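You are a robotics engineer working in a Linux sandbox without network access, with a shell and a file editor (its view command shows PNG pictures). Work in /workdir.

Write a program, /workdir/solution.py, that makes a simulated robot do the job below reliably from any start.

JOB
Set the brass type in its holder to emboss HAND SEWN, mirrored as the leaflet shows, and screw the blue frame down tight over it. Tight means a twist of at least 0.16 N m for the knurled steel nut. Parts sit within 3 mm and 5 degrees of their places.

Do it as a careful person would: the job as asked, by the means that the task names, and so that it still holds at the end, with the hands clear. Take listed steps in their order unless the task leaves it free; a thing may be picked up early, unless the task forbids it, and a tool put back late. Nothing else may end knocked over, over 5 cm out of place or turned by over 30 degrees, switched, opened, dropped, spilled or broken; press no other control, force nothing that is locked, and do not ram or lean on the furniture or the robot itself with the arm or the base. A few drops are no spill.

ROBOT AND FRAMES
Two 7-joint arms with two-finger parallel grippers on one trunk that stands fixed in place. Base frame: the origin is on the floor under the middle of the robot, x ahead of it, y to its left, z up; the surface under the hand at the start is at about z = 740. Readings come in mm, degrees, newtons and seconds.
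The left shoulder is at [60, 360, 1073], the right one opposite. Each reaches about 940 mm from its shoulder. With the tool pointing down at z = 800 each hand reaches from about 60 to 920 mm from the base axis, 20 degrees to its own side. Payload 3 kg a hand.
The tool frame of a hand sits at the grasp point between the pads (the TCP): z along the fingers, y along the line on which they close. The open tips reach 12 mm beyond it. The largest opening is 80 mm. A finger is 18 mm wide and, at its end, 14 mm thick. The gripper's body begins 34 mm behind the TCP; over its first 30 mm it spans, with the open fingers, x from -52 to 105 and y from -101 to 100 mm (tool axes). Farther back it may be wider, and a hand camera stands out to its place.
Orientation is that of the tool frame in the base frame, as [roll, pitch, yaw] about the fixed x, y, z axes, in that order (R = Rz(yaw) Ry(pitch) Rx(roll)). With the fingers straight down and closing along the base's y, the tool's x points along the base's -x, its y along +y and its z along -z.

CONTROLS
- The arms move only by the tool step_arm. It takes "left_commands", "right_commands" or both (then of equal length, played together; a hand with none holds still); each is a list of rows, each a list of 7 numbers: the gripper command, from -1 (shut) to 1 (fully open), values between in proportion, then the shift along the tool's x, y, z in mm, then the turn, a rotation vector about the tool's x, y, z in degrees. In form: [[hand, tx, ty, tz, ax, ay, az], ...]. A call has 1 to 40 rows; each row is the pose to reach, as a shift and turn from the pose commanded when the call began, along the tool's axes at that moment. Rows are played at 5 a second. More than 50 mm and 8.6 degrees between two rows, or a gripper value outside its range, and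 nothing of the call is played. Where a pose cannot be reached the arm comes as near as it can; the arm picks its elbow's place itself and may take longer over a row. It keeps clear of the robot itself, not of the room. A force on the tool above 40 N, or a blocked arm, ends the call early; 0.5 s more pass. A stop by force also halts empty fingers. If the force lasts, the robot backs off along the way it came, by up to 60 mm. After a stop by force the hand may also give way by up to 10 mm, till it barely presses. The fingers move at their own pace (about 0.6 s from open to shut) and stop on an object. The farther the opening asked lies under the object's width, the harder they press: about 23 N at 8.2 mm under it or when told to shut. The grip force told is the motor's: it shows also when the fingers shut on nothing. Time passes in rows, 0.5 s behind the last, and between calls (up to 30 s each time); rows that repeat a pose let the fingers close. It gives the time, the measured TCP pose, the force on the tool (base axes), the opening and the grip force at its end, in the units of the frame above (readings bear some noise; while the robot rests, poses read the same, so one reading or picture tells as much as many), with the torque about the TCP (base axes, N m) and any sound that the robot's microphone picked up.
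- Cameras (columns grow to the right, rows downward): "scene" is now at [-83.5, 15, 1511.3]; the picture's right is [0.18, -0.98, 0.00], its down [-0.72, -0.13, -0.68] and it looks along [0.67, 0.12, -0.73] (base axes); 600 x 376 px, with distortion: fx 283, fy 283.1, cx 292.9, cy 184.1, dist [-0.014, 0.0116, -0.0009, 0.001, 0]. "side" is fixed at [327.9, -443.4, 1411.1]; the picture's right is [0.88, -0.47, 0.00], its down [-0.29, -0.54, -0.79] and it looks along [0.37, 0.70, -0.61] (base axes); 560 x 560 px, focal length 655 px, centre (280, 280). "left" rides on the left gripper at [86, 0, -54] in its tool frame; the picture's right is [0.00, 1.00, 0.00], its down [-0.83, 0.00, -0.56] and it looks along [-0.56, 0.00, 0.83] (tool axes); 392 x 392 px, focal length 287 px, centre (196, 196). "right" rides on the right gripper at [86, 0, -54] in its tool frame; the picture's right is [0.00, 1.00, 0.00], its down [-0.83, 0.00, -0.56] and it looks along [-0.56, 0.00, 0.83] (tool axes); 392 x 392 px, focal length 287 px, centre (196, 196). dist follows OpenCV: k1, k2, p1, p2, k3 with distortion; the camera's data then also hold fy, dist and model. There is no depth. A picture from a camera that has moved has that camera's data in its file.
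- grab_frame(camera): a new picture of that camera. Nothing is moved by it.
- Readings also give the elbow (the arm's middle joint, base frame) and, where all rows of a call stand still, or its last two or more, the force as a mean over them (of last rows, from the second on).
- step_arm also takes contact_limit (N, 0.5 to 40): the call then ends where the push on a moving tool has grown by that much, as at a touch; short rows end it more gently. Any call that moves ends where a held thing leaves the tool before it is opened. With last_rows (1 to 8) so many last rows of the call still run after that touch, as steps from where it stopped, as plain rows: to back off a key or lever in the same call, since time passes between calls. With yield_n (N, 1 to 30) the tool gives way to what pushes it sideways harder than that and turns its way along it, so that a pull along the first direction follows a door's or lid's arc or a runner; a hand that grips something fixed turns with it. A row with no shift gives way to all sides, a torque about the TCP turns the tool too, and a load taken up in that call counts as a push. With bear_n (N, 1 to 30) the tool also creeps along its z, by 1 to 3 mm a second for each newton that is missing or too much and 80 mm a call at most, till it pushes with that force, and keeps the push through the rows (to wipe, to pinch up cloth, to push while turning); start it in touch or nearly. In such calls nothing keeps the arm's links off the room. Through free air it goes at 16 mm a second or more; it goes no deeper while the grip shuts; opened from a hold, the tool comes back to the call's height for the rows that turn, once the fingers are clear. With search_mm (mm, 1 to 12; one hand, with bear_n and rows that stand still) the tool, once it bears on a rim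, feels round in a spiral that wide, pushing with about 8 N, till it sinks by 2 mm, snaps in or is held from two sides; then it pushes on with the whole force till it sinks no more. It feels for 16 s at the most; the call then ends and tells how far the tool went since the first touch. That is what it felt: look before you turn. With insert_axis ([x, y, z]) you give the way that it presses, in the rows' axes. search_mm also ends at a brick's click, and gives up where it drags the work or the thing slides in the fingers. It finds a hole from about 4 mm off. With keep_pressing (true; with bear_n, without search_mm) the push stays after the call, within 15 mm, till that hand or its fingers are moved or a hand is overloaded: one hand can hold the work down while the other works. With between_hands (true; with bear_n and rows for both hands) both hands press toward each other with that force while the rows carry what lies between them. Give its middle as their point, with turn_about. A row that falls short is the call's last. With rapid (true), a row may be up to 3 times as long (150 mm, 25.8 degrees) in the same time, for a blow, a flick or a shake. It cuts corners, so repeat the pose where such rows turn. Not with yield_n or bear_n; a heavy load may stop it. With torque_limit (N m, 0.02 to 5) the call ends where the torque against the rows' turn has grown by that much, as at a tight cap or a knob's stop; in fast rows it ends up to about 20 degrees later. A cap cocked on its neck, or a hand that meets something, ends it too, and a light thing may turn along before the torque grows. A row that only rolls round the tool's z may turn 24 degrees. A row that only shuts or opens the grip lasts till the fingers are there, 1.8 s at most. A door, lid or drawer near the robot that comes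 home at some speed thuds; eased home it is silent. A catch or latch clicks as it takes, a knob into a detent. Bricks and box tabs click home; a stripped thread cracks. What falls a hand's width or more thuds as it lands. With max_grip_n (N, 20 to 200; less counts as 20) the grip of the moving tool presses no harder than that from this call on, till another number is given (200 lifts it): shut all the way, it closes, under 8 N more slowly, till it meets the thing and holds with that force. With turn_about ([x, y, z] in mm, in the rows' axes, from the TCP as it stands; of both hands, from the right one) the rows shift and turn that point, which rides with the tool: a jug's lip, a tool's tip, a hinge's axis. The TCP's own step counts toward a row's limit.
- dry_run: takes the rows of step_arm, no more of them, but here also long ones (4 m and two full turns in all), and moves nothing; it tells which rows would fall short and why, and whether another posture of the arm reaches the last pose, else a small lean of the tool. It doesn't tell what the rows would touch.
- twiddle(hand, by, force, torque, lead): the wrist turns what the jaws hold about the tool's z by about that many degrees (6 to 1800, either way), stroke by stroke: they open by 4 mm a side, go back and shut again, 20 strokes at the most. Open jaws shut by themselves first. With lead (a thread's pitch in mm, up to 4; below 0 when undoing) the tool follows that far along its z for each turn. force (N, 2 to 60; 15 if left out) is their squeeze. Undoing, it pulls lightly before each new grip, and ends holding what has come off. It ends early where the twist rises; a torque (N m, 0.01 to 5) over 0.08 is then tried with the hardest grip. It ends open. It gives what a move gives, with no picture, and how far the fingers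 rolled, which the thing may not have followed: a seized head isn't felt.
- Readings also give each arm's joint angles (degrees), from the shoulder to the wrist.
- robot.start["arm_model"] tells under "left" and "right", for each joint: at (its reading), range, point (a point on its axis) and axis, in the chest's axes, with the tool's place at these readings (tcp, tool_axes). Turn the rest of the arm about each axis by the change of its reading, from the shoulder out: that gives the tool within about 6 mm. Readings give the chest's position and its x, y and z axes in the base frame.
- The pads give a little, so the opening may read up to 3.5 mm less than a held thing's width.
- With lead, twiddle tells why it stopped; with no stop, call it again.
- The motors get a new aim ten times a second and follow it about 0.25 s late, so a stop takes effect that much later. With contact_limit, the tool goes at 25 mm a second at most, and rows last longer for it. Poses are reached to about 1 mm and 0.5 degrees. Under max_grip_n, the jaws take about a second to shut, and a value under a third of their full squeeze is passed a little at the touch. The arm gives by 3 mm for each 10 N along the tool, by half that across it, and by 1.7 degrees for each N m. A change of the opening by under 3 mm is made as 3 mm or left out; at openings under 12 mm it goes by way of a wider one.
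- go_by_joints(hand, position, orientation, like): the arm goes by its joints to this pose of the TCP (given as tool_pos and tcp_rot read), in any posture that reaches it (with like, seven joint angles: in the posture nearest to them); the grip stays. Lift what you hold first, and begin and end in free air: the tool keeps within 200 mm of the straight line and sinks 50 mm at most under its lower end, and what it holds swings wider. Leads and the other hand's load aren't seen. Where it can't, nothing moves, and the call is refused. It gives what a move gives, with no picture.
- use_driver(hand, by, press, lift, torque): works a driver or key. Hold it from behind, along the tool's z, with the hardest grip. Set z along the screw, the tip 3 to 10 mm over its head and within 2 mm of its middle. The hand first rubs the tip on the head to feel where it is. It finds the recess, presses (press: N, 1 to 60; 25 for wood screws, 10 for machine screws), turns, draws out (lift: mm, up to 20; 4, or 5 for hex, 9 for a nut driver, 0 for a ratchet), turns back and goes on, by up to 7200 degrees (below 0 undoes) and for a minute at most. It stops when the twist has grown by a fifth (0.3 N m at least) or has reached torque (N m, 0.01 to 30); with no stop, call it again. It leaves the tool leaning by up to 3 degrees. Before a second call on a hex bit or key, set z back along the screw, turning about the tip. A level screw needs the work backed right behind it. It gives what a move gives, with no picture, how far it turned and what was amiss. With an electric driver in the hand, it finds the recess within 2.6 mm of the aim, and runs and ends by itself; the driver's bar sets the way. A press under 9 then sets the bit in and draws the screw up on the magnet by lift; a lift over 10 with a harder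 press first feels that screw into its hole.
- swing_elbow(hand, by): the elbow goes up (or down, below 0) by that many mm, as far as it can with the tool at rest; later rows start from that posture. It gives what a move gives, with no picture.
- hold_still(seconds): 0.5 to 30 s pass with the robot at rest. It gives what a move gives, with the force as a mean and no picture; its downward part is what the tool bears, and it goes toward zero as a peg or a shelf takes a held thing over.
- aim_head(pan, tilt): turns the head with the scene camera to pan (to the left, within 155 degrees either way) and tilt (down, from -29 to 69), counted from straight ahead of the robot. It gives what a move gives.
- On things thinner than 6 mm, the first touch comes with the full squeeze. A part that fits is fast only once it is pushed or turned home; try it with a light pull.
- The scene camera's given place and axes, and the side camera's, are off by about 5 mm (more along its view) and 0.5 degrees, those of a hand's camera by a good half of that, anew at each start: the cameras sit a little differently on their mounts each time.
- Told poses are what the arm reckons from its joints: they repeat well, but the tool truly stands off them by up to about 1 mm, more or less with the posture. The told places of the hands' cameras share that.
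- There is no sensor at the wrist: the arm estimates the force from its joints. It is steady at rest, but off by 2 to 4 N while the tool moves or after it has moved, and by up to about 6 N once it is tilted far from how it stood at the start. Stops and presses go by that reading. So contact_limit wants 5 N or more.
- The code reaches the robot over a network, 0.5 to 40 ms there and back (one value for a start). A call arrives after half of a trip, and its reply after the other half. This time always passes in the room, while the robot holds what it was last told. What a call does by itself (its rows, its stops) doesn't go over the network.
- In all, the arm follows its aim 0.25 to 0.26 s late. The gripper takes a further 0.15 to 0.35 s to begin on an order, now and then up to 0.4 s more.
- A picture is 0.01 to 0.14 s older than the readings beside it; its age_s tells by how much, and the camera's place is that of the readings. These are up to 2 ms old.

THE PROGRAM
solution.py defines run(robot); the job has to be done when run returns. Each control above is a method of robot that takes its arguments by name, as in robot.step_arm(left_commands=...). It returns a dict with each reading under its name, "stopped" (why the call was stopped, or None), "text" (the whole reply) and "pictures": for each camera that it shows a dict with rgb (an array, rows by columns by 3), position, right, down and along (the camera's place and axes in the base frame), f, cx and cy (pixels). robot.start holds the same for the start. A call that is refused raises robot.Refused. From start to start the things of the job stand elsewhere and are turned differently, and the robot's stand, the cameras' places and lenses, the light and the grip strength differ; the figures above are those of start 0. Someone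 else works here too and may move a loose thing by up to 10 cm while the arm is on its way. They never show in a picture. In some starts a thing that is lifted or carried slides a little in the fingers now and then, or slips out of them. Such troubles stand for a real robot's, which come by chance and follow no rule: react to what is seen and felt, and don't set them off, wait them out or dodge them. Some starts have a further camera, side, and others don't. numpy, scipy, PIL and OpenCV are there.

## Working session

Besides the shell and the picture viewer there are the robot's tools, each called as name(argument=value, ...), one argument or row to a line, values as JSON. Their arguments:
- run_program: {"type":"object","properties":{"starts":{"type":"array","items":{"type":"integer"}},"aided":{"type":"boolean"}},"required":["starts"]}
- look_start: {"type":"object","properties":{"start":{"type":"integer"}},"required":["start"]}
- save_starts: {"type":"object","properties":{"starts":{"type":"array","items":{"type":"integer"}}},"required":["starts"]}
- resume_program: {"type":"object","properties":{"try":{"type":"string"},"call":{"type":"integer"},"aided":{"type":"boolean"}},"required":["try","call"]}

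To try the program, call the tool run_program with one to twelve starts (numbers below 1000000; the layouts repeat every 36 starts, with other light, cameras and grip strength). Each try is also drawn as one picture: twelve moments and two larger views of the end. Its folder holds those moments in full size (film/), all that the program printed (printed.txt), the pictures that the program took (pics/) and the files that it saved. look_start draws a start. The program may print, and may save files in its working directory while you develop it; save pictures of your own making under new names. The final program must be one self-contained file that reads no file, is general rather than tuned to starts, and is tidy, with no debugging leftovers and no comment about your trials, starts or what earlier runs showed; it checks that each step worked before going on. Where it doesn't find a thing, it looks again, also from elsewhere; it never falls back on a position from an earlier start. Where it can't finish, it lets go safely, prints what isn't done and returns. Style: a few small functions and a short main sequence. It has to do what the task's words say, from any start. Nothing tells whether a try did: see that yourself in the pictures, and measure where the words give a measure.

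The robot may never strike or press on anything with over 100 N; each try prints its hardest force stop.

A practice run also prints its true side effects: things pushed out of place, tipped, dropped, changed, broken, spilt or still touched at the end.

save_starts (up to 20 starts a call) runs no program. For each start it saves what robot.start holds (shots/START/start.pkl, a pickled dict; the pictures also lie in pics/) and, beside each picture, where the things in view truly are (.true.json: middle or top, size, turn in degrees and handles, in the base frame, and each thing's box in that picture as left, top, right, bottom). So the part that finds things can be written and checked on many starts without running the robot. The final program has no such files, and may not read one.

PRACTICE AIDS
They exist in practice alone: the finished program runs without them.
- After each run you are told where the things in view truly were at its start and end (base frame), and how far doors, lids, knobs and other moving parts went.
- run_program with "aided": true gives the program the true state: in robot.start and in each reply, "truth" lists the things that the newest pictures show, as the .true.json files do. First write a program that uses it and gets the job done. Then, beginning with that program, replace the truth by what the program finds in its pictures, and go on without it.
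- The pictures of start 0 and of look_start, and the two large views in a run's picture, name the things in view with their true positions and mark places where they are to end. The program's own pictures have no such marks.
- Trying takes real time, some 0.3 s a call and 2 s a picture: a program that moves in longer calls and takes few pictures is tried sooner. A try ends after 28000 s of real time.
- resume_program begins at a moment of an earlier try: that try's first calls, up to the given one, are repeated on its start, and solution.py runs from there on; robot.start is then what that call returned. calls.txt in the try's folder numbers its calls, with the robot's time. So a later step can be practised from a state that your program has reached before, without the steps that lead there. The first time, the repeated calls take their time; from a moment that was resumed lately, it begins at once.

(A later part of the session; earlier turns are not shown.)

run_program(
  starts=[317,353,389,321,288,289,293,294,297,300,302,316],
  aided=true,
)

```text
start 317: the program ran to its end; ended at 1017 s after 631 calls; force stops 0; side effects: none; picture: runs/049_start317/film.png
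truly, at the start (base frame, mm): type holder middle [711.0, 139.0, 758.0], turned 92.0 degrees; diamond type block middle [593.0, 592.0, 756.0], turned 105.0 degrees; letter n type block middle [689.0, 499.0, 764.0], turned -146.0 degrees; letter w type block middle [585.0, 493.0, 764.0], turned -96.0 degrees; letter e type block middle [462.0, 159.0, 756.0], turned 38.0 degrees; letter s type block middle [404.0, 224.0, 756.0], turned -69.0 degrees; blank space block middle [448.0, 107.0, 753.0], turned -2.0 degrees; letter d type block middle [382.0, -65.0, 756.0], turned 78.0 degrees; letter n type block middle [705.0, 449.0, 764.0], turned 110.0 degrees; letter a type block middle [683.0, -83.0, 764.0], turned -32.0 degrees; letter h type block middle [792.0, 378.0, 756.0], turned 161.0 degrees; diamond type block middle [561.0, -35.0, 756.0], turned -124.0 degrees; blue clamp frame middle [578.0, 143.0, 756.0], turned -89.0 degrees; knurled steel nut middle [438.0, -159.0, 745.0], turned -32.0 degrees; knurled steel nut middle [853.0, -124.0, 745.0], turned 111.0 degrees; letter b type block middle [581.0, 427.0, 764.0], turned -86.0 degrees
truly, at the end (base frame, mm): type holder middle [710.0, 139.0, 758.0], turned 92.0 degrees; diamond type block middle [755.0, 224.0, 768.0], turned 92.0 degrees; letter n type block middle [756.0, 173.0, 768.0], turned 92.0 degrees; letter w type block middle [759.0, 91.0, 768.0], turned 92.0 degrees; letter e type block middle [758.0, 111.0, 768.0], turned 92.0 degrees; letter s type block middle [757.0, 127.0, 768.0], turned 92.0 degrees; blank space block middle [757.0, 141.0, 765.0], turned -88.0 degrees; letter d type block middle [757.0, 156.0, 768.0], turned 92.0 degrees; letter n type block middle [759.0, 70.0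, 768.0], turned 92.0 degrees; letter a type block middle [756.0, 190.0, 768.0], turned 92.0 degrees; letter h type block middle [755.0, 209.0, 768.0], turned 91.0 degrees; diamond type block middle [759.0, 55.0, 768.0], turned -88.0 degrees; blue clamp frame middle [756.0, 141.0, 765.0], turned -89.0 degrees; knurled steel nut middle [760.0, 12.0, 773.0], turned 82.0 degrees; knurled steel nut middle [754.0, 269.0, 773.0], turned -39.0 degrees; bare handle rod middle [615.0, -570.0, 860.0], turned -90.0 degrees
Setting right: the S slipped out of the fingers
Setting right: the nut slipped out of the fingers
t 1016.6 calls 631 pics 111 cpu 94

start 353: the program ran to its end; ended at 903 s after 556 calls; force stops 0; side effects: none; picture: runs/049_start353/film.png
truly, at the start (base frame, mm): type holder middle [711.0, 139.0, 758.0], turned 92.0 degrees; diamond type block middle [593.0, 592.0, 756.0], turned 105.0 degrees; letter n type block middle [688.0, 500.0, 764.0], turned -146.0 degrees; letter w type block middle [585.0, 493.0, 764.0], turned -96.0 degrees; letter e type block middle [462.0, 159.0, 756.0], turned 38.0 degrees; letter s type block middle [404.0, 224.0, 756.0], turned -69.0 degrees; blank space block middle [448.0, 108.0, 753.0], turned -2.0 degrees; letter d type block middle [382.0, -65.0, 756.0], turned 78.0 degrees; letter n type block middle [705.0, 450.0, 764.0], turned 110.0 degrees; letter a type block middle [683.0, -82.0, 764.0], turned -32.0 degrees; letter h type block middle [792.0, 379.0, 756.0], turned 161.0 degrees; diamond type block middle [561.0, -35.0, 756.0], turned -124.0 degrees; blue clamp frame middle [578.0, 143.0, 756.0], turned -89.0 degrees; knurled steel nut middle [438.0, -159.0, 745.0], turned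 -32.0 degrees; knurled steel nut middle [853.0, -124.0, 745.0], turned 111.0 degrees; letter m type block middle [635.0, -155.0, 764.0], turned -80.0 degrees
truly, at the end (base frame, mm): type holder middle [710.0, 139.0, 758.0], turned 91.0 degrees; diamond type block middle [755.0, 225.0, 768.0], turned 91.0 degrees; letter n type block middle [757.0, 173.0, 768.0], turned 91.0 degrees; letter w type block middle [759.0, 91.0, 768.0], turned 91.0 degrees; letter e type block middle [758.0, 111.0, 768.0], turned 91.0 degrees; letter s type block middle [758.0, 127.0, 768.0], turned 91.0 degrees; blank space block middle [757.0, 141.0, 765.0], turned -89.0 degrees; letter d type block middle [757.0, 156.0, 768.0], turned 91.0 degrees; letter n type block middle [759.0, 70.0, 768.0], turned 91.0 degrees; letter a type block middle [756.0, 191.0, 768.0], turned 91.0 degrees; letter h type block middle [756.0, 209.0, 768.0], turned 91.0 degrees; diamond type block middle [760.0, 55.0, 768.0], turned -89.0 degrees; blue clamp frame middle [758.0, 140.0, 765.0], turned -88.0 degrees; knurled steel nut middle [761.0, 12.0, 773.0], turned 84.0 degrees; knurled steel nut middle [754.0, 269.0, 773.0], turned 48.0 degrees; bare handle rod middle [615.0, -570.0, 860.0], turned -90.0 degrees
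Setting right: the nut is no longer where it was
t 903.1 calls 556 pics 102 cpu 85

start 389: the program ran to its end; ended at 1092 s after 668 calls; force stops 0; side effects: none; picture: runs/049_start389/film.png
truly, at the start (base frame, mm): type holder middle [711.0, 139.0, 758.0], turned 92.0 degrees; diamond type block middle [593.0, 592.0, 756.0], turned 105.0 degrees; letter n type block middle [689.0, 499.0, 764.0], turned -146.0 degrees; letter w type block middle [585.0, 493.0, 764.0], turned -96.0 degrees; letter e type block middle [462.0, 159.0, 756.0], turned 38.0 degrees; letter s type block middle [404.0, 224.0, 756.0], turned -69.0 degrees; blank space block middle [448.0, 107.0, 753.0], turned -2.0 degrees; letter d type block middle [382.0, -65.0, 756.0], turned 78.0 degrees; letter n type block middle [705.0, 449.0, 764.0], turned 110.0 degrees; letter a type block middle [683.0, -83.0, 764.0], turned -32.0 degrees; letter h type block middle [792.0, 378.0, 756.0], turned 161.0 degrees; diamond type block middle [561.0, -35.0, 756.0], turned -124.0 degrees; blue clamp frame middle [578.0, 143.0, 756.0], turned -89.0 degrees; knurled steel nut middle [438.0, -159.0, 745.0], turned -32.0 degrees; knurled steel nut middle [853.0, -124.0, 745.0], turned 111.0 degrees; letter b type block middle [581.0, 427.0, 764.0], turned -86.0 degrees
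truly, at the end (base frame, mm): type holder middle [711.0, 138.0, 758.0], turned 92.0 degrees; diamond type block middle [756.0, 224.0, 768.0], turned 92.0 degrees; letter n type block middle [757.0, 172.0, 768.0], turned 92.0 degrees; letter w type block middle [760.0, 90.0, 768.0], turned 92.0 degrees; letter e type block middle [759.0, 110.0, 768.0], turned 92.0 degrees; letter s type block middle [759.0, 126.0, 768.0], turned 92.0 degrees; blank space block middle [758.0, 140.0, 765.0], turned -88.0 degrees; letter d type block middle [758.0, 155.0, 768.0], turned 92.0 degrees; letter n type block middle [760.0, 69.0, 768.0], turned 92.0 degrees; letter a type block middle [757.0, 190.0, 768.0], turned 92.0 degrees; letter h type block middle [757.0, 208.0, 768.0], turned 92.0 degrees; diamond type block middle [761.0, 54.0, 768.0], turned -88.0 degrees; blue clamp frame middle [759.0, 139.0, 765.0], turned -88.0 degrees; knurled steel nut middle [762.0, 11.0, 773.0], turned 88.0 degrees; knurled steel nut middle [755.0, 268.0, 773.0], turned 65.0 degrees; bare handle rod middle [615.0, -570.0, 860.0], turned -90.0 degrees
Setting right: the H is no longer where it was
Setting right: the H slipped out of the fingers
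t 1091.8 calls 668 pics 112 cpu 97

start 321: the program ran to its end; ended at 927 s after 563 calls; force stops 0; side effects: none; picture: runs/049_start321/film.png
truly, at the start (base frame, mm): type holder middle [413.0, 183.0, 758.0], turned 85.0 degrees; diamond type block middle [796.0, 279.0, 756.0], turned 158.0 degrees; letter n type block middle [636.0, 309.0, 756.0], turned -21.0 degrees; letter w type block middle [803.0, 531.0, 756.0], turned -77.0 degrees; letter e type block middle [756.0, 179.0, 756.0], turned 134.0 degrees; letter s type block middle [714.0, 629.0, 756.0], turned 49.0 degrees; blank space block middle [684.0, 303.0, 753.0], turned -9.0 degrees; letter d type block middle [628.0, 187.0, 756.0], turned -27.0 degrees; letter n type block middle [478.0, 473.0, 756.0], turned -140.0 degrees; letter a type block middle [457.0, 7.0, 756.0], turned -86.0 degrees; letter h type block middle [733.0, 267.0, 756.0], turned 15.0 degrees; diamond type block middle [561.0, 49.0, 756.0], turned 101.0 degrees; blue clamp frame middle [556.0, 221.0, 756.0], turned -94.0 degrees; knurled steel nut middle [642.0, -31.0, 753.0], turned 12.0 degrees; knurled steel nut middle [807.0, 140.0, 745.0], turned 35.0 degrees; letter b type block middle [595.0, 505.0, 764.0], turned -90.0 degrees
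truly, at the end (base frame, mm): type holder middle [412.0, 182.0, 758.0], turned 85.0 degrees; diamond type block middle [466.0, 263.0, 768.0], turned 85.0 degrees; letter n type block middle [453.0, 109.0, 768.0], turned -95.0 degrees; letter w type block middle [455.0, 129.0, 768.0], turned 85.0 degrees; letter e type block middle [457.0, 150.0, 768.0], turned 85.0 degrees; letter s type block middle [458.0, 165.0, 768.0], turned 85.0 degrees; blank space block middle [459.0, 179.0, 765.0], turned -95.0 degrees; letter d type block middle [460.0, 194.0, 768.0], turned 85.0 degrees; letter n type block middle [462.0, 211.0, 768.0], turned 85.0 degrees; letter a type block middle [463.0, 229.0, 768.0], turned 85.0 degrees; letter h type block middle [465.0, 247.0, 768.0], turned -95.0 degrees; diamond type block middle [452.0, 94.0, 768.0], turned 85.0 degrees; blue clamp frame middle [459.0, 179.0, 765.0], turned -95.0 degrees; knurled steel nut middle [448.0, 51.0, 773.0], turned 90.0 degrees; knurled steel nut middle [470.0, 306.0, 773.0], turned 63.0 degrees; bare handle rod middle [615.0, -470.0, 860.0], turned -90.0 degrees
Setting right: the N is no longer where it was
t 926.6 calls 563 pics 106 cpu 100

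start 288: the program ran to its end; ended at 971 s after 586 calls; force stops 0; side effects: none; picture: runs/049_start288/film.png
truly, at the start (base frame, mm): type holder middle [766.0, 247.0, 758.0], turned -92.0 degrees; diamond type block middle [763.0, 452.0, 764.0], turned -122.0 degrees; letter n type block middle [832.0, 452.0, 756.0], turned -133.0 degrees; letter w type block middle [539.0, 481.0, 756.0], turned -140.0 degrees; letter e type block middle [497.0, 26.0, 756.0], turned 153.0 degrees; letter s type block middle [737.0, 690.0, 756.0], turned 121.0 degrees; blank space block middle [726.0, 576.0, 761.0], turned 12.0 degrees; letter d type block middle [696.0, -132.0, 756.0], turned 131.0 degrees; letter n type block middle [516.0, 305.0, 756.0], turned -90.0 degrees; letter a type block middle [621.0, -79.0, 756.0], turned 137.0 degrees; letter h type block middle [561.0, 563.0, 756.0], turned 79.0 degrees; diamond type block middle [556.0, 261.0, 756.0], turned -153.0 degrees; blue clamp frame middle [619.0, 236.0, 756.0], turned -88.0 degrees; knurled steel nut middle [785.0, -80.0, 751.0], turned -150.0 degrees; knurled steel nut middle [486.0, 171.0, 745.0], turned -50.0 degrees; letter b type block middle [645.0, 505.0, 764.0], turned -90.0 degrees
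truly, at the end (base frame, mm): type holder middle [766.0, 247.0, 758.0], turned -92.0 degrees; diamond type block middle [716.0, 163.0, 768.0], turned -92.0 degrees; letter n type block middle [718.0, 216.0, 768.0], turned 88.0 degrees; letter w type block middle [721.0, 298.0, 768.0], turned -92.0 degrees; letter e type block middle [720.0, 277.0, 768.0], turned -92.0 degrees; letter s type block middle [719.0, 262.0, 768.0], turned -92.0 degrees; blank space block middle [719.0, 248.0, 765.0], turned -92.0 degrees; letter d type block middle [718.0, 233.0, 768.0], turned -92.0 degrees; letter n type block middle [722.0, 318.0, 768.0], turned -92.0 degrees; letter a type block middle [717.0, 198.0, 768.0], turned -92.0 degrees; letter h type block middle [716.0, 180.0, 768.0], turned 88.0 degrees; diamond type block middle [722.0, 334.0, 768.0], turned 88.0 degrees; blue clamp frame middle [720.0, 249.0, 765.0], turned -92.0 degrees; knurled steel nut middle [714.0, 120.0, 773.0], turned -97.0 degrees; knurled steel nut middle [724.0, 377.0, 773.0], turned 61.0 degrees; bare handle rod middle [665.0, -470.0, 860.0], turned -90.0 degrees
Setting right: the nut is no longer where it was
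Setting right: the nut slipped out of the fingers
t 970.6 calls 586 pics 107 cpu 90

start 289: the program ran to its end; ended at 991 s after 605 calls; force stops 0; side effects: none; picture: runs/049_start289/film.png
truly, at the start (base frame, mm): type holder middle [703.0, 200.0, 758.0], turned -90.0 degrees; diamond type block middle [450.0, 182.0, 756.0], turned 54.0 degrees; letter n type block middle [810.0, 305.0, 756.0], turned 49.0 degrees; letter w type block middle [710.0, 402.0, 764.0], turned -13.0 degrees; letter e type block middle [822.0, 191.0, 756.0], turned 57.0 degrees; letter s type block middle [439.0, 311.0, 756.0], turned -31.0 degrees; blank space block middle [678.0, 524.0, 761.0], turned 164.0 degrees; letter d type block middle [571.0, -94.0, 756.0], turned 94.0 degrees; letter n type block middle [578.0, 409.0, 764.0], turned 63.0 degrees; letter a type block middle [755.0, -77.0, 764.0], turned 163.0 degrees; letter h type block middle [488.0, 112.0, 756.0], turned -161.0 degrees; diamond type block middle [393.0, 34.0, 756.0], turned 53.0 degrees; blue clamp frame middle [585.0, 219.0, 756.0], turned -90.0 degrees; knurled steel nut middle [627.0, -151.0, 753.0], turned 74.0 degrees; knurled steel nut middle [479.0, 52.0, 745.0], turned 57.0 degrees; letter b type block middle [595.0, 455.0, 764.0], turned -90.0 degrees
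truly, at the end (base frame, mm): type holder middle [702.0, 200.0, 758.0], turned -90.0 degrees; diamond type block middle [655.0, 285.0, 768.0], turned 90.0 degrees; letter n type block middle [655.0, 167.0, 768.0], turned -90.0 degrees; letter w type block middle [655.0, 249.0, 768.0], turned -90.0 degrees; letter e type block middle [655.0, 229.0, 768.0], turned -90.0 degrees; letter s type block middle [655.0, 213.0, 768.0], turned -90.0 degrees; blank space block middle [655.0, 199.0, 765.0], turned 90.0 degrees; letter d type block middle [655.0, 184.0, 768.0], turned -90.0 degrees; letter n type block middle [655.0, 270.0, 768.0], turned 90.0 degrees; letter a type block middle [655.0, 150.0, 768.0], turned -90.0 degrees; letter h type block middle [655.0, 132.0, 768.0], turned -90.0 degrees; diamond type block middle [655.0, 115.0, 768.0], turned 90.0 degrees; blue clamp frame middle [655.0, 200.0, 765.0], turned -90.0 degrees; knurled steel nut middle [655.0, 71.0, 773.0], turned 164.0 degrees; knurled steel nut middle [655.0, 328.0, 773.0], turned 160.0 degrees; bare handle rod middle [615.0, -520.0, 860.0], turned -90.0 degrees
t 990.7 calls 605 pics 113 cpu 110

start 293: the program ran to its end; ended at 1081 s after 665 calls; force stops 1, the hardest at 60 N; side effects: none; picture: runs/049_start293/film.png
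truly, at the start (base frame, mm): type holder middle [652.0, 100.0, 758.0], turned -90.0 degrees; diamond type block middle [653.0, 506.0, 756.0], turned -105.0 degrees; letter n type block middle [757.0, 276.0, 756.0], turned -132.0 degrees; letter w type block middle [422.0, 314.0, 756.0], turned -169.0 degrees; letter e type block middle [350.0, -141.0, 756.0], turned -100.0 degrees; letter s type block middle [673.0, 392.0, 764.0], turned -177.0 degrees; blank space block middle [805.0, 335.0, 753.0], turned -113.0 degrees; letter d type block middle [647.0, -224.0, 764.0], turned 93.0 degrees; letter n type block middle [484.0, 406.0, 748.0], turned 144.0 degrees; letter a type block middle [742.0, -164.0, 756.0], turned -165.0 degrees; letter h type block middle [444.0, -32.0, 756.0], turned 111.0 degrees; diamond type block middle [481.0, -116.0, 747.0], turned -44.0 degrees; blue clamp frame middle [515.0, 100.0, 756.0], turned -90.0 degrees; knurled steel nut middle [646.0, -154.0, 753.0], turned -161.0 degrees; knurled steel nut middle [758.0, -22.0, 745.0], turned -33.0 degrees; letter m type block middle [537.0, -164.0, 764.0], turned -90.0 degrees
truly, at the end (base frame, mm): type holder middle [653.0, 100.0, 758.0], turned -90.0 degrees; diamond type block middle [605.0, 186.0, 768.0], turned -90.0 degrees; letter n type block middle [605.0, 170.0, 768.0], turned 90.0 degrees; letter w type block middle [605.0, 150.0, 768.0], turned -90.0 degrees; letter e type block middle [605.0, 129.0, 768.0], turned -89.0 degrees; letter s type block middle [605.0, 113.0, 768.0], turned -90.0 degrees; blank space block middle [605.0, 99.0, 765.0], turned -90.0 degrees; letter d type block middle [605.0, 85.0, 768.0], turned -90.0 degrees; letter n type block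 middle [605.0, 68.0, 768.0], turned -90.0 degrees; letter a type block middle [605.0, 50.0, 768.0], turned -90.0 degrees; letter h type block middle [607.0, 31.0, 770.0], turned 90.0 degrees; diamond type block middle [607.0, 16.0, 772.0], turned 90.0 degrees; blue clamp frame middle [556.0, 89.0, 742.0], turned -90.0 degrees; knurled steel nut middle [646.0, -154.0, 753.0], turned -161.0 degrees; knurled steel nut middle [758.0, -22.0, 745.0], turned -33.0 degrees; bare handle rod middle [565.0, -620.0, 860.0], turned -90.0 degrees
Setting right: the frame slipped out of the fingers
Setting right: the frame does not go down into its place
Setting right: the frame slipped out of the fingers
Setting right: the frame cannot be grasped where it seems to lie
Setting right: the frame cannot be grasped where it seems to lie
Setting right: the frame cannot be grasped where it seems to lie
Setting right: the frame cannot be grasped where it seems to lie
Setting right: the frame cannot be grasped where it seems to lie
Setting right: the frame cannot be grasped where it seems to lie
Setting right: the frame cannot be grasped where it seems to lie
Setting right: the frame cannot be grasped where it seems to lie
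Setting right: the frame cannot be grasped where it seems to lie
Setting right: the frame cannot be grasped where it seems to lie
Setting right: the frame cannot be grasped where it seems to lie
Setting right: the frame cannot be grasped where it seems to lie
Setting right: the frame cannot be grasped where it seems to lie
Setting right: the frame cannot be grasped where it seems to lie
Setting right: the frame cannot be grasped where it seems to lie
Setting right: the frame cannot be grasped where it seems to lie
Setting right: the frame cannot be grasped where it seems to lie
Setting right: the frame cannot be grasped where it seems to lie
Setting right: the frame cannot be grasped where it seems to lie
Setting right: the frame cannot be grasped where it seems to lie
Setting right: the frame cannot be grasped where it seems to lie
Setting right: the frame cannot be grasped where it seems to lie
Setting right: the frame cannot be grasped where it seems to lie
Setting right: the frame cannot be grasped where it seems to lie
Setting right: the frame cannot be grasped where it seems to lie
Setting right: the frame cannot be grasped where it seems to lie
Setting right: the frame cannot be grasped where it seems to lie
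Setting right: the frame cannot be grasped where it seems to lie
Stopped, as it went wrong time and again. Not in place: frame, nut, nut
t 1081.4 calls 665 pics 164 cpu 189

start 294: the program ran to its end; ended at 849 s after 522 calls; force stops 0; side effects: none; picture: runs/049_start294/film.png
truly, at the start (base frame, mm): type holder middle [667.0, 260.0, 758.0], turned -93.0 degrees; diamond type block middle [454.0, 642.0, 756.0], turned -63.0 degrees; letter n type block middle [586.0, 577.0, 764.0], turned 35.0 degrees; letter w type block middle [817.0, 453.0, 756.0], turned -111.0 degrees; letter e type block middle [471.0, 59.0, 756.0], turned 20.0 degrees; letter s type block middle [381.0, 435.0, 756.0], turned -61.0 degrees; blank space block middle [406.0, 387.0, 753.0], turned 35.0 degrees; letter d type block middle [676.0, 108.0, 752.0], turned -26.0 degrees; letter n type block middle [738.0, 480.0, 756.0], turned -86.0 degrees; letter a type block middle [454.0, -127.0, 756.0], turned -19.0 degrees; letter h type block middle [403.0, 258.0, 756.0], turned 161.0 degrees; diamond type block middle [453.0, -59.0, 756.0], turned 156.0 degrees; blue clamp frame middle [517.0, 255.0, 756.0], turned -85.0 degrees; knurled steel nut middle [733.0, -52.0, 745.0], turned -40.0 degrees; knurled steel nut middle [742.0, 50.0, 745.0], turned -107.0 degrees; letter b type block middle [533.0, 526.0, 764.0], turned -95.0 degrees
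truly, at the end (base frame, mm): type holder middle [667.0, 259.0, 758.0], turned -93.0 degrees; diamond type block middle [615.0, 177.0, 768.0], turned -93.0 degrees; letter n type block middle [618.0, 229.0, 768.0], turned -93.0 degrees; letter w type block middle [622.0, 311.0, 768.0], turned -93.0 degrees; letter e type block middle [621.0, 291.0, 768.0], turned -93.0 degrees; letter s type block middle [620.0, 275.0, 768.0], turned -93.0 degrees; blank space block middle [619.0, 261.0, 765.0], turned -93.0 degrees; letter d type block middle [619.0, 246.0, 768.0], turned -93.0 degrees; letter n type block middle [623.0, 332.0, 768.0], turned -93.0 degrees; letter a type block middle [617.0, 212.0, 768.0], turned -93.0 degrees; letter h type block middle [616.0, 194.0, 768.0], turned 87.0 degrees; diamond type block middle [624.0, 347.0, 768.0], turned 87.0 degrees; blue clamp frame middle [619.0, 261.0, 765.0], turned -93.0 degrees; knurled steel nut middle [613.0, 134.0, 773.0], turned 89.0 degrees; knurled steel nut middle [625.0, 390.0, 773.0], turned -37.0 degrees; bare handle rod middle [565.0, -470.0, 860.0], turned -90.0 degrees
t 848.6 calls 522 pics 94 cpu 86

start 297: the program ran to its end; ended at 957 s after 607 calls; force stops 0; side effects: none; picture: runs/049_start297/film.png
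truly, at the start (base frame, mm): type holder middle [715.0, 261.0, 758.0], turned -89.0 degrees; diamond type block middle [410.0, 458.0, 756.0], turned 153.0 degrees; letter n type block middle [593.0, 546.0, 759.0], turned 113.0 degrees; letter w type block middle [427.0, 328.0, 756.0], turned -134.0 degrees; letter e type block middle [518.0, 6.0, 756.0], turned -162.0 degrees; letter s type block middle [475.0, 596.0, 756.0], turned -123.0 degrees; blank space block middle [480.0, 337.0, 753.0], turned 73.0 degrees; letter d type block middle [656.0, -130.0, 756.0], turned -51.0 degrees; letter n type block middle [500.0, 71.0, 756.0], turned -122.0 degrees; letter a type block middle [554.0, -103.0, 756.0], turned 122.0 degrees; letter h type block middle [604.0, 125.0, 756.0], turned 85.0 degrees; diamond type block middle [748.0, -32.0, 764.0], turned 51.0 degrees; blue clamp frame middle [575.0, 303.0, 756.0], turned -92.0 degrees; knurled steel nut middle [784.0, 63.0, 745.0], turned 16.0 degrees; knurled steel nut middle [760.0, -114.0, 745.0], turned 71.0 degrees; letter m type block middle [597.0, 0.0, 764.0], turned -87.0 degrees
truly, at the end (base frame, mm): type holder middle [715.0, 261.0, 758.0], turned -89.0 degrees; diamond type block middle [669.0, 176.0, 768.0], turned 91.0 degrees; letter n type block middle [668.0, 228.0, 768.0], turned 91.0 degrees; letter w type block middle [667.0, 310.0, 768.0], turned -89.0 degrees; letter e type block middle [667.0, 289.0, 768.0], turned -89.0 degrees; letter s type block middle [667.0, 274.0, 768.0], turned -89.0 degrees; blank space block middle [667.0, 260.0, 765.0], turned 91.0 degrees; letter d type block middle [667.0, 245.0, 768.0], turned -89.0 degrees; letter n type block middle [666.0, 330.0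, 768.0], turned -89.0 degrees; letter a type block middle [668.0, 210.0, 768.0], turned -89.0 degrees; letter h type block middle [668.0, 192.0, 768.0], turned 91.0 degrees; diamond type block middle [666.0, 346.0, 768.0], turned 91.0 degrees; blue clamp frame middle [668.0, 260.0, 765.0], turned -89.0 degrees; knurled steel nut middle [666.0, 389.0, 773.0], turned 93.0 degrees; knurled steel nut middle [669.0, 132.0, 773.0], turned -157.0 degrees; bare handle rod middle [615.0, -470.0, 860.0], turned -90.0 degrees
t 957.3 calls 607 pics 97 cpu 89

start 300: the program ran to its end; ended at 1201 s after 723 calls; force stops 1, the hardest at 40 N; side effects: none; picture: runs/049_start300/film.png
truly, at the start (base frame, mm): type holder middle [631.0, 133.0, 758.0], turned -90.0 degrees; diamond type block middle [774.0, 209.0, 756.0], turned 93.0 degrees; letter n type block middle [756.0, 339.0, 756.0], turned -82.0 degrees; letter w type block middle [534.0, 539.0, 756.0], turned 158.0 degrees; letter e type block middle [470.0, -123.0, 756.0], turned 5.0 degrees; letter s type block middle [350.0, 225.0, 756.0], turned -143.0 degrees; blank space block middle [463.0, 279.0, 753.0], turned 162.0 degrees; letter d type block middle [564.0, -170.0, 764.0], turned 162.0 degrees; letter n type block middle [660.0, 455.0, 764.0], turned 94.0 degrees; letter a type block middle [782.0, -72.0, 756.0], turned 116.0 degrees; letter h type block middle [636.0, 523.0, 756.0], turned 4.0 degrees; diamond type block middle [448.0, 8.0, 756.0], turned -32.0 degrees; blue clamp frame middle [515.0, 137.0, 756.0], turned -90.0 degrees; knurled steel nut middle [719.0, -98.0, 745.0], turned 74.0 degrees; knurled steel nut middle [594.0, -246.0, 745.0], turned 81.0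 degrees; letter m type block middle [545.0, -105.0, 764.0], turned -90.0 degrees
truly, at the end (base frame, mm): type holder middle [632.0, 133.0, 758.0], turned -90.0 degrees; diamond type block middle [585.0, 48.0, 768.0], turned -89.0 degrees; letter n type block middle [584.0, 100.0, 768.0], turned 91.0 degrees; letter w type block middle [584.0, 182.0, 768.0], turned -89.0 degrees; letter e type block middle [584.0, 161.0, 768.0], turned -89.0 degrees; letter s type block middle [584.0, 146.0, 768.0], turned -89.0 degrees; blank space block middle [584.0, 132.0, 765.0], turned 91.0 degrees; letter d type block middle [584.0, 117.0, 768.0], turned -89.0 degrees; letter n type block middle [584.0, 202.0, 768.0], turned 91.0 degrees; letter a type block middle [584.0, 82.0, 768.0], turned -89.0 degrees; letter h type block middle [585.0, 64.0, 768.0], turned -89.0 degrees; diamond type block middle [584.0, 218.0, 768.0], turned -89.0 degrees; blue clamp frame middle [585.0, 133.0, 765.0], turned -90.0 degrees; knurled steel nut middle [585.0, 4.0, 773.0], turned -167.0 degrees; knurled steel nut middle [583.0, 261.0, 773.0], turned 56.0 degrees; bare handle rod middle [565.0, -570.0, 860.0], turned -90.0 degrees
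Setting right: the fingers met something on their way to the frame
Setting right: the nut came off its stud
t 1200.7 calls 723 pics 128 cpu 110

start 302: the program ran to its end; ended at 965 s after 605 calls; force stops 0; side effects: none; picture: runs/049_start302/film.png
truly, at the start (base frame, mm): type holder middle [757.0, 304.0, 758.0], turned -95.0 degrees; diamond type block middle [803.0, 665.0, 756.0], turned 104.0 degrees; letter n type block middle [721.0, 701.0, 756.0], turned -150.0 degrees; letter w type block middle [505.0, 398.0, 756.0], turned -41.0 degrees; letter e type block middle [465.0, 279.0, 756.0], turned -84.0 degrees; letter s type block middle [497.0, 447.0, 756.0], turned -31.0 degrees; blank space block middle [750.0, 519.0, 761.0], turned -24.0 degrees; letter d type block middle [456.0, 104.0, 756.0], turned -172.0 degrees; letter n type block middle [526.0, 346.0, 756.0], turned -141.0 degrees; letter a type block middle [616.0, -86.0, 756.0], turned -168.0 degrees; letter h type block middle [867.0, 653.0, 756.0], turned -142.0 degrees; diamond type block middle [564.0, 34.0, 756.0], turned -126.0 degrees; blue clamp frame middle [624.0, 310.0, 756.0], turned -88.0 degrees; knurled steel nut middle [506.0, 240.0, 745.0], turned 157.0 degrees; knurled steel nut middle [831.0, -81.0, 745.0], turned 115.0 degrees; letter m type block middle [645.0, 45.0, 764.0], turned -90.0 degrees
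truly, at the end (base frame, mm): type holder middle [757.0, 304.0, 758.0], turned -95.0 degrees; diamond type block middle [702.0, 224.0, 768.0], turned -95.0 degrees; letter n type block middle [707.0, 276.0, 768.0], turned 85.0 degrees; letter w type block middle [714.0, 357.0, 768.0], turned -95.0 degrees; letter e type block middle [712.0, 337.0, 768.0], turned -95.0 degrees; letter s type block middle [710.0, 322.0, 768.0], turned -95.0 degrees; blank space block middle [709.0, 308.0, 765.0], turned -95.0 degrees; letter d type block middle [708.0, 293.0, 768.0], turned -95.0 degrees; letter n type block middle [716.0, 378.0, 768.0], turned 85.0 degrees; letter a type block middle [705.0, 258.0, 768.0], turned -95.0 degrees; letter h type block middle [703.0, 240.0, 768.0], turned -95.0 degrees; diamond type block middle [717.0, 393.0, 768.0], turned -95.0 degrees; blue clamp frame middle [710.0, 308.0, 765.0], turned -95.0 degrees; knurled steel nut middle [721.0, 436.0, 773.0], turned -99.0 degrees; knurled steel nut middle [698.0, 181.0, 773.0], turned -118.0 degrees; bare handle rod middle [665.0, -420.0, 860.0], turned -90.0 degrees
t 964.7 calls 605 pics 97 cpu 90

start 316: the program ran to its end; ended at 1109 s after 683 calls; force stops 0; side effects: none; picture: runs/049_start316/film.png
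truly, at the start (base frame, mm): type holder middle [680.0, 145.0, 758.0], turned -86.0 degrees; diamond type block middle [524.0, 505.0, 756.0], turned 125.0 degrees; letter n type block middle [541.0, 426.0, 764.0], turned -97.0 degrees; letter w type block middle [549.0, 348.0, 764.0], turned 22.0 degrees; letter e type block middle [485.0, -160.0, 748.0], turned -7.0 degrees; letter s type block middle [437.0, 233.0, 756.0], turned 75.0 degrees; blank space block middle [679.0, 466.0, 761.0], turned 141.0 degrees; letter d type block middle [547.0, -44.0, 764.0], turned -29.0 degrees; letter n type block middle [347.0, 274.0, 756.0], turned 7.0 degrees; letter a type block middle [742.0, -89.0, 756.0], turned -157.0 degrees; letter h type block middle [768.0, 471.0, 756.0], turned 93.0 degrees; diamond type block middle [420.0, -99.0, 756.0], turned -100.0 degrees; blue clamp frame middle [511.0, 149.0, 756.0], turned -90.0 degrees; knurled steel nut middle [417.0, 170.0, 745.0], turned -75.0 degrees; knurled steel nut middle [672.0, -144.0, 753.0], turned 78.0 degrees; letter t type block middle [605.0, -105.0, 764.0], turned -90.0 degrees
truly, at the end (base frame, mm): type holder middle [679.0, 145.0, 758.0], turned -86.0 degrees; diamond type block middle [638.0, 57.0, 768.0], turned 94.0 degrees; letter n type block middle [627.0, 212.0, 768.0], turned -86.0 degrees; letter w type block middle [629.0, 191.0, 768.0], turned -86.0 degrees; letter e type block middle [630.0, 171.0, 768.0], turned -86.0 degrees; letter s type block middle [631.0, 155.0, 768.0], turned -86.0 degrees; blank space block middle [632.0, 141.0, 765.0], turned 94.0 degrees; letter d type block middle [633.0, 126.0, 768.0], turned -86.0 degrees; letter n type block middle [634.0,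 109.0, 768.0], turned -86.0 degrees; letter a type block middle [635.0, 92.0, 768.0], turned -86.0 degrees; letter h type block middle [636.0, 73.0, 768.0], turned 94.0 degrees; diamond type block middle [626.0, 227.0, 768.0], turned -86.0 degrees; blue clamp frame middle [632.0, 142.0, 765.0], turned -86.0 degrees; knurled steel nut middle [623.0, 270.0, 773.0], turned 27.0 degrees; knurled steel nut middle [641.0, 14.0, 773.0], turned 173.0 degrees; bare handle rod middle [565.0, -570.0, 860.0], turned -90.0 degrees
t 1109.0 calls 683 pics 120 cpu 117
```

```bash
cd /workdir && ls runs | tail -15 && wc -l runs/049_start293/log.txt && grep -v '^ *step\|^ *call' runs/049_start293/printed.txt | uniq -c | head -60; cat fl.sh
```

```text
046_start278
047_start287
048_start278
049_start288
049_start289
049_start293
049_start294
049_start297
049_start300
049_start302
049_start316
049_start317
049_start321
049_start353
049_start389
2201 runs/049_start293/log.txt
      1 Setting right: the frame slipped out of the fingers
      1 Setting right: the frame does not go down into its place
      1 Setting right: the frame slipped out of the fingers
     28 Setting right: the frame cannot be grasped where it seems to lie
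      1 Stopped, as it went wrong time and again. Not in place: frame, nut, nut
      1 t 1081.4 calls 665 pics 164 cpu 189
awk -v a=$2 -v b=$3 '$1>=a && $1<=b' runs/${1:0:3}_start${1:3}/log.txt | sed -e 's/ j \[[^]]*\]//' -e 's/  */ /g' -e 's/(left hand): the force on the tool.*//' | awk '/ fit /{c++; last=$0; next} {if(c){print last; c=0}; print}' | cut -c1-${4:-170}
```

```bash
cd /workdir && cat src/i_job.py
```

```text
# ---------------------------------------------------------------- the job

def sight_holder(bench, view):
    """Measures where the holder's long edges run in a picture. Its ends show too little to go by."""
    pose = bench.holder.pose
    others = [(t.shape, t.pose) for t in bench.things()[1:]] + [(view.arm.load.shape, view.tool @ inv(view.arm.grip))]
    shifted, turned = [fit(HOLDER, pose, [view], (0.01, 2, 0.01, 0.01, 0.01, yaw), pose, (6, 4, 3, 2), others)
                       for yaw in (0.01, 1)]
    pose, met = shifted if shifted[1] > turned[1] - 0.06 else turned
    if met < 0.3:
        raise Lost(bench.holder, "the holder is no longer where it was")
    bench.holder.pose = pose


def sight_stud(bench, view, side):
    """Measures where a stud stands out of the frame, and moves the holder's place to suit."""
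    foot = apply(bench.holder.pose, [side * STUD, 0, DECK + 5])
    start = shift(*foot) @ turn(z=heading(view.camera[:3, 3] - foot))
    spread = (3, 3, 0.01, 0.01, 0.01, 0.01)
    met, pose = best_of(fit(STUD_END, start @ shift(x, y), [view], spread, reaches=(4, 3, 2))[::-1]
                        for x, y in grid([-2, 0, 2], [-2, 0, 2]))
    if met < 0.5:
        raise Lost(bench.holder, "the holder is no longer where it was")
    bench.holder.pose = pose @ inv(start) @ bench.holder.pose


def hover(bench, place, above):
    """Brings the load near a place on the holder, and measures how it is held. Returns the picture."""
    arm = bench.left
    bench.travel(arm, bench.holder.pose @ shift(*above) @ place @ arm.grip)
    view = arm.look()
    if check_grip(arm, view) < 0.3:
        raise Trouble(f"the {arm.load.name} sits badly in the fingers")
    return view


def lower(bench, place, start, tries, step, margin, force=9):
    """Lowers the load from start above a place on the holder, at each of these offsets till it sinks to within margin.

    Returns the height over the place at which it seems to sit.
    """
    arm = bench.left
    for x, y in tries:
        goal = bench.holder.pose @ shift(x, y) @ place @ arm.grip
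        arm.move(shift(z=start) @ goal)
        arm.move(shift(z=-1) @ goal, step, contact_limit=force)
        height = (inv(bench.holder.pose) @ arm.pose @ inv(arm.grip) - place)[2, 3]
        if height < margin:
            return height
        arm.move(shift(z=start - height) @ arm.aim)
    raise Lost(bench.holder, f"the {arm.load.name} does not go down into its place")


def shows(view, part, others):
    """Whether a picture shows a part at its pose: a letter by its sign, any other part by its edges."""
    if part.name in GLYPHS:
        return sign_match(part.name, part.pose, view) > 0.55
    top = apply(part.pose, grid(range(-4, 5), range(-8, 9), [26]))
    if part.name == "blank" and view.sample(view.brass, top[None]).mean() < 0.6:
        return False
    starts = [part.pose @ shift(x, y) for x, y in grid((0, -2, 2), (0, -2, 2) if part.name == "nut" else [0])]
    return any(fit(part.shape, start, [view], (1, 1, 0.3, 0.3, 0.3, 1), None, (3, 2, 2), others)[1] > 0.42
               for start in starts)


def seated(bench, part, place):
    """Whether a part sits in its place on the holder, seen from above or else from aside. If so, it is noted there."""
    arm, others = bench.left, [(thing.shape, thing.pose) for thing in bench.things()]
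    part.pose = bench.holder.pose @ place
    for pose in (arm.aim, *(shift(z=10) @ arm.aim @ shift(-15, y) for y in (30, -30))):
        if shows(bench.views(arm, [pose])[0], part, others):
            bench.fitted.append((part, place))
            return True
    return False


def set_block(bench, index):
    """Sets a block in the channel, close against the one before it."""
    arm, sign = bench.left, ROW[index]
    width = SIGNS[sign][0]
    slot = shift(sum(SIGNS[s][0] for s in ROW[:index]) + (width - CHANNEL) / 2, 0, FLOOR)
    aside = np.clip(10.5 - width / 2, 0, 3.5) if index else 0

    def choices(block):
        places = [slot @ turn(z=spin) for spin in ((0, 180) if sign in SYMMETRIC else (0,))]
        tools = [slot @ shift(aside, 0, BLOCK_GRIP) @ turn(z=spin) @ DOWN for spin in (0, 180)]
        pairs = [(inv(place) @ tool, bench.holder.pose @ place) for tool in tools for place in places]
        return sorted(pairs, key=lambda pair: max(arm.strain(block.pose @ pair[0]), arm.strain(pair[1] @ pair[0])))

    goal = fetch(bench, sign, choices)
    place = inv(bench.holder.pose) @ goal
    sight_holder(bench, hover(bench, place, (0, 0, 45)))
    last = index == len(ROW) - 1
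    room = 0.6 if last else 3
    height = lower(bench, place, 36, [(room + x, y) for x, y in ((0, 0), (1, 0), (0, 1), (0, -1), (-1, 0))], 5, 5)
    if not last:
        arm.move(bench.holder.pose @ shift(-1.2, 0, height) @ place @ arm.grip, 1.2)
    block = arm.load
    let_go(bench, arm, 30)
    if not seated(bench, block, place):
        raise Lost(block, f"the {sign} does not sit in its place")


def set_frame(bench):
    """Lays the frame over the type and onto the studs."""
    bench.frame = bench.frame or find_fallen_frame(overview(bench, *next(bench.outlooks)))
    arm, frame = bench.left, bench.frame
    heights = bench.heights(frame)
    place = shift(z=DECK) @ turn(z=0 if frame.pose[:3, 0] @ bench.holder.pose[:3, 0] > 0 else 180)
    spins = sorted((turn(), turn(z=180)), key=lambda spin: arm.strain(frame.pose @ spin @ DOWN))
    grips = [spin @ shift(x, 0, 12.4) @ DOWN for x in (-14, 14, -40, 40) for spin in spins]
    grips.sort(key=lambda grip: bench.failures(frame.pose @ grip))
    for grip, opening in product(grips, (56, 50)):
        grasp = grasp_at(arm, heights, frame.pose, grip, opening, 1.5)
        if grasp and bench.can_visit(arm, [grasp.tool, bench.holder.pose @ place @ grasp.grip]):
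            break
    else:
        raise Lost(frame, "the frame cannot be grasped where it seems to lie")
    take(bench, frame, grasp)
    bench.frame = None
    hover(bench, place, (0, 70 * np.sign(apply(inv(bench.holder.pose), frame.middle)[1]), 50))
    arm.move(bench.holder.pose @ shift(z=45) @ place @ arm.grip)
    sight_holder(bench, arm.look())
    lower(bench, place, 26, [(0, 0), (0, 1), (0, -1), (1, 0), (-1, 0), (1, 1), (-1, -1), (1, -1), (-1, 1)], 3, 5)
    let_go(bench, arm, 54)
    if not seated(bench, frame, place):
        raise Lost(frame, "the frame does not sit in its place")


def start_nut(bench, place):
    """Feels for the tip of a stud with the held nut, till that sinks onto the thread."""
    arm = bench.left
    sight_stud(bench, hover(bench, place, (0, 0, 24)), np.sign(place[0, 3]))
    tries = np.r_[grid([0, -1.3, 1.3], [0], [0]), grid([-0.7, 0.7], [-1.2, 1.2], [0]), grid([-2.6, 2.6], [0], [0])]
    if tilt(arm.grip @ DOWN) < 6:
        lower(bench, place, 6.5, (tries @ (place @ arm.grip)[:3, :3].T)[:, :2], 1, 1.6, 6)
        check_grip(arm, arm.look())
    if tilt(arm.grip @ DOWN) > 6:
        raise Trouble("the nut sits aslant in the fingers")


def rolled(start, axis, angle, step, sink=0.0):
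    """Poses that turn the tool clockwise about the upright through the point axis, as it sinks."""
    count = int(abs(angle) / step + 0.99)
    shares = np.arange(1, count + 1) / max(count, 1)
    return [shift(*axis) @ shift(z=-sink * k) @ turn(z=-angle * k) @ inv(shift(*axis)) @ start for k in shares]


def twist(arm, point, yaw, angle, step):
    """Grips the nut afresh with the hand at a point and heading, turns it and lets go.

    Returns the twist at the end of the turn: what the wrist's reading falls by as the fingers open.
    """
    start = shift(*point) @ turn(z=arm.yaw(arm.aim)) @ DOWN
    arm.play(arm.path(arm.aim, start) + rolled(start, point, arm.yaw(start) - yaw, 22))
    arm.set_fingers(SHUT)
    if arm.width < 17:
        raise Trouble("the nut came off its stud")
    arm.play(rolled(arm.aim, point, angle, step, PITCH * angle / 360))
    held = arm.torque[2]
    arm.set_fingers(29)
    return held - arm.torque[2]


def run_down(bench, place):
    """Screws the started nut down, till several short twists have each met the twist asked for."""
    arm = bench.left
    x, y, top = (bench.holder.pose @ place)[:3, 3]
    seat, wound = TABLE + DECK + 5, arm.yaw(arm.aim)
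    arm.play(rolled(arm.aim, (arm.pose @ inv(arm.grip))[:3, 3], 160, 8), bear_n=4)
    arm.load = None
    arm.set_fingers(29)
    bench.travel(arm, shift(z=4) @ arm.aim)
    for height in np.arange(top - 0.5, seat - 0.3, -PITCH * STROKE / 360):
        twist(arm, [x, y, height + NUT_GRIP + 0.5], wound, STROKE, 19)
    point, twists = [x, y, seat + NUT_GRIP + 0.3], []
    for _ in range(6):
        twist(arm, point, wound, STROKE, 19)
        twists += [twist(arm, point, wound - STROKE + 7.5 * k, 10, 2) for k in range(8)]
        if sum(value > TIGHT for value in twists) >= 3:
            return
    raise Missing("the nut does not get tight")


def screw_nut(bench, side):
    """Starts a nut on one of the studs, runs it down onto the frame and tightens it."""
    arm = bench.left
    stud = apply(bench.holder.pose, [side * STUD, 0, STUD_TOP - 3])
    wound = arm.easy_yaw(stud) + STROKE / 2

    def choices(nut):
        grips = [(spin, shift(z=NUT_GRIP) @ turn(z=spin) @ DOWN) for spin in range(0, 360, 15)]
        grips.sort(key=lambda g: arm.strain(nut.pose @ g[1]) + 400 * abs((nut.pose @ g[1])[2, 1]))
        return [(grip, shift(*stud) @ turn(z=wound - spin)) for spin, grip in grips if nut.shape is NUT]

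    place = inv(bench.holder.pose) @ fetch(bench, "nut", choices)
    nut = arm.load
    start_nut(bench, place)
    run_down(bench, place)
    let_go(bench, arm, 32)
    if not seated(bench, nut, shift(side * STUD, 0, DECK + 5)):
        raise Missing("the nut is tight, but not down on the frame")


def empty_hands(bench):
    """Sets down what the hands hold, opens them and lifts them clear."""
    for arm in bench.arms:
        if arm.load:
            put_aside(bench, arm)
        if gap(arm.pose, arm.rest) > 30:
            let_go(bench, arm, max(arm.opening, arm.width + 8))


def check_row(bench):
    """Looks whether the blocks at the open end of the row still stand. Returns those that don't."""
    upset = []
    while 0 < len(bench.fitted) < len(ROW):
        block, place = bench.fitted.pop()
        over = bench.holder.pose @ place @ shift(z=BLOCK_GRIP + 45)
        bench.travel(bench.left, min((over @ DOWN, over @ turn(z=180) @ DOWN), key=bench.left.strain))
        if seated(bench, block, place):
            break
        upset.append(block)
    return upset


def recover(bench, trouble):
    """Empties the hands, looks whether the work has suffered, and looks for what has gone astray."""
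    empty_hands(bench)
    astray = [trouble.thing] if isinstance(trouble, Lost) else []
    if astray and astray[0] is bench.holder:
        astray.clear()
        find_holder_again(bench)
    for thing in astray + check_row(bench)[:1]:
        bench.forget(thing)
        if thing.name == "frame":
            bench.frame = find_fallen_frame(look_over(bench, thing.middle))
        else:
            note_spots(bench, look_over(bench, thing.middle), thing.middle)


def find_holder_again(bench):
    """Looks whether the holder has moved; with the frame on it, by that frame."""
    views, old = look_over(bench, bench.holder.middle), bench.holder.pose
    shape, colour, height = (HOLDER, "grey", 0) if "frame" in bench.needed else (FRAME, "blue", DECK)
    near = np.linalg.norm(MAP - old[:3, 3], axis=2) < 260
    patch = find_bar((chart(views, colour, DECK) + chart(views, "brass", DECK)) * near, height)
    met, pose = best_of(seek(shape, start, views) for start in (shift(z=height) @ old, patch))
    if met < 0.4:
        raise Lost(bench.holder, "the holder is not to be seen")
    pose = shift(z=-height) @ pose @ turn(z=0 if swing(pose, old) < 90 else 180)
    if gap(pose, old) > 1.5 or swing(pose, old) > 0.6:
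        bench.holder.pose = pose


def next_step(bench):
    done = len(bench.fitted)
    if bench.holder is None:
        survey(bench)
    elif done < len(ROW):
        set_block(bench, done)
    elif done == len(ROW):
        set_frame(bench)
    else:
        screw_nut(bench, -1 if done == len(ROW) + 1 else 1)
    bench.tried.clear()


def assemble(bench):
    """Does step after step; after a mishap it sets things right and goes on from there."""
    mishap = None
    while bench.needed:
        try:
            if mishap:
                recover(bench, mishap)
            mishap = None
            next_step(bench)
        except Trouble as trouble:
            print("Setting right:", trouble)
            mishap = trouble
            bench.mishaps += 1
            if bench.mishaps > 30:
                raise Missing("it went wrong time and again") from trouble


def run(robot):
    bench = Bench(robot)
    try:
        assemble(bench)
    except (Missing, robot.Refused) as trouble:
        print(f"Stopped, as {trouble}. Not in place:", ", ".join(bench.needed))
        with suppress(Trouble, Missing, robot.Refused):
            empty_hands(bench)
    for arm in bench.arms:
        with suppress(Trouble, robot.Refused):
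            bench.park(arm)
```

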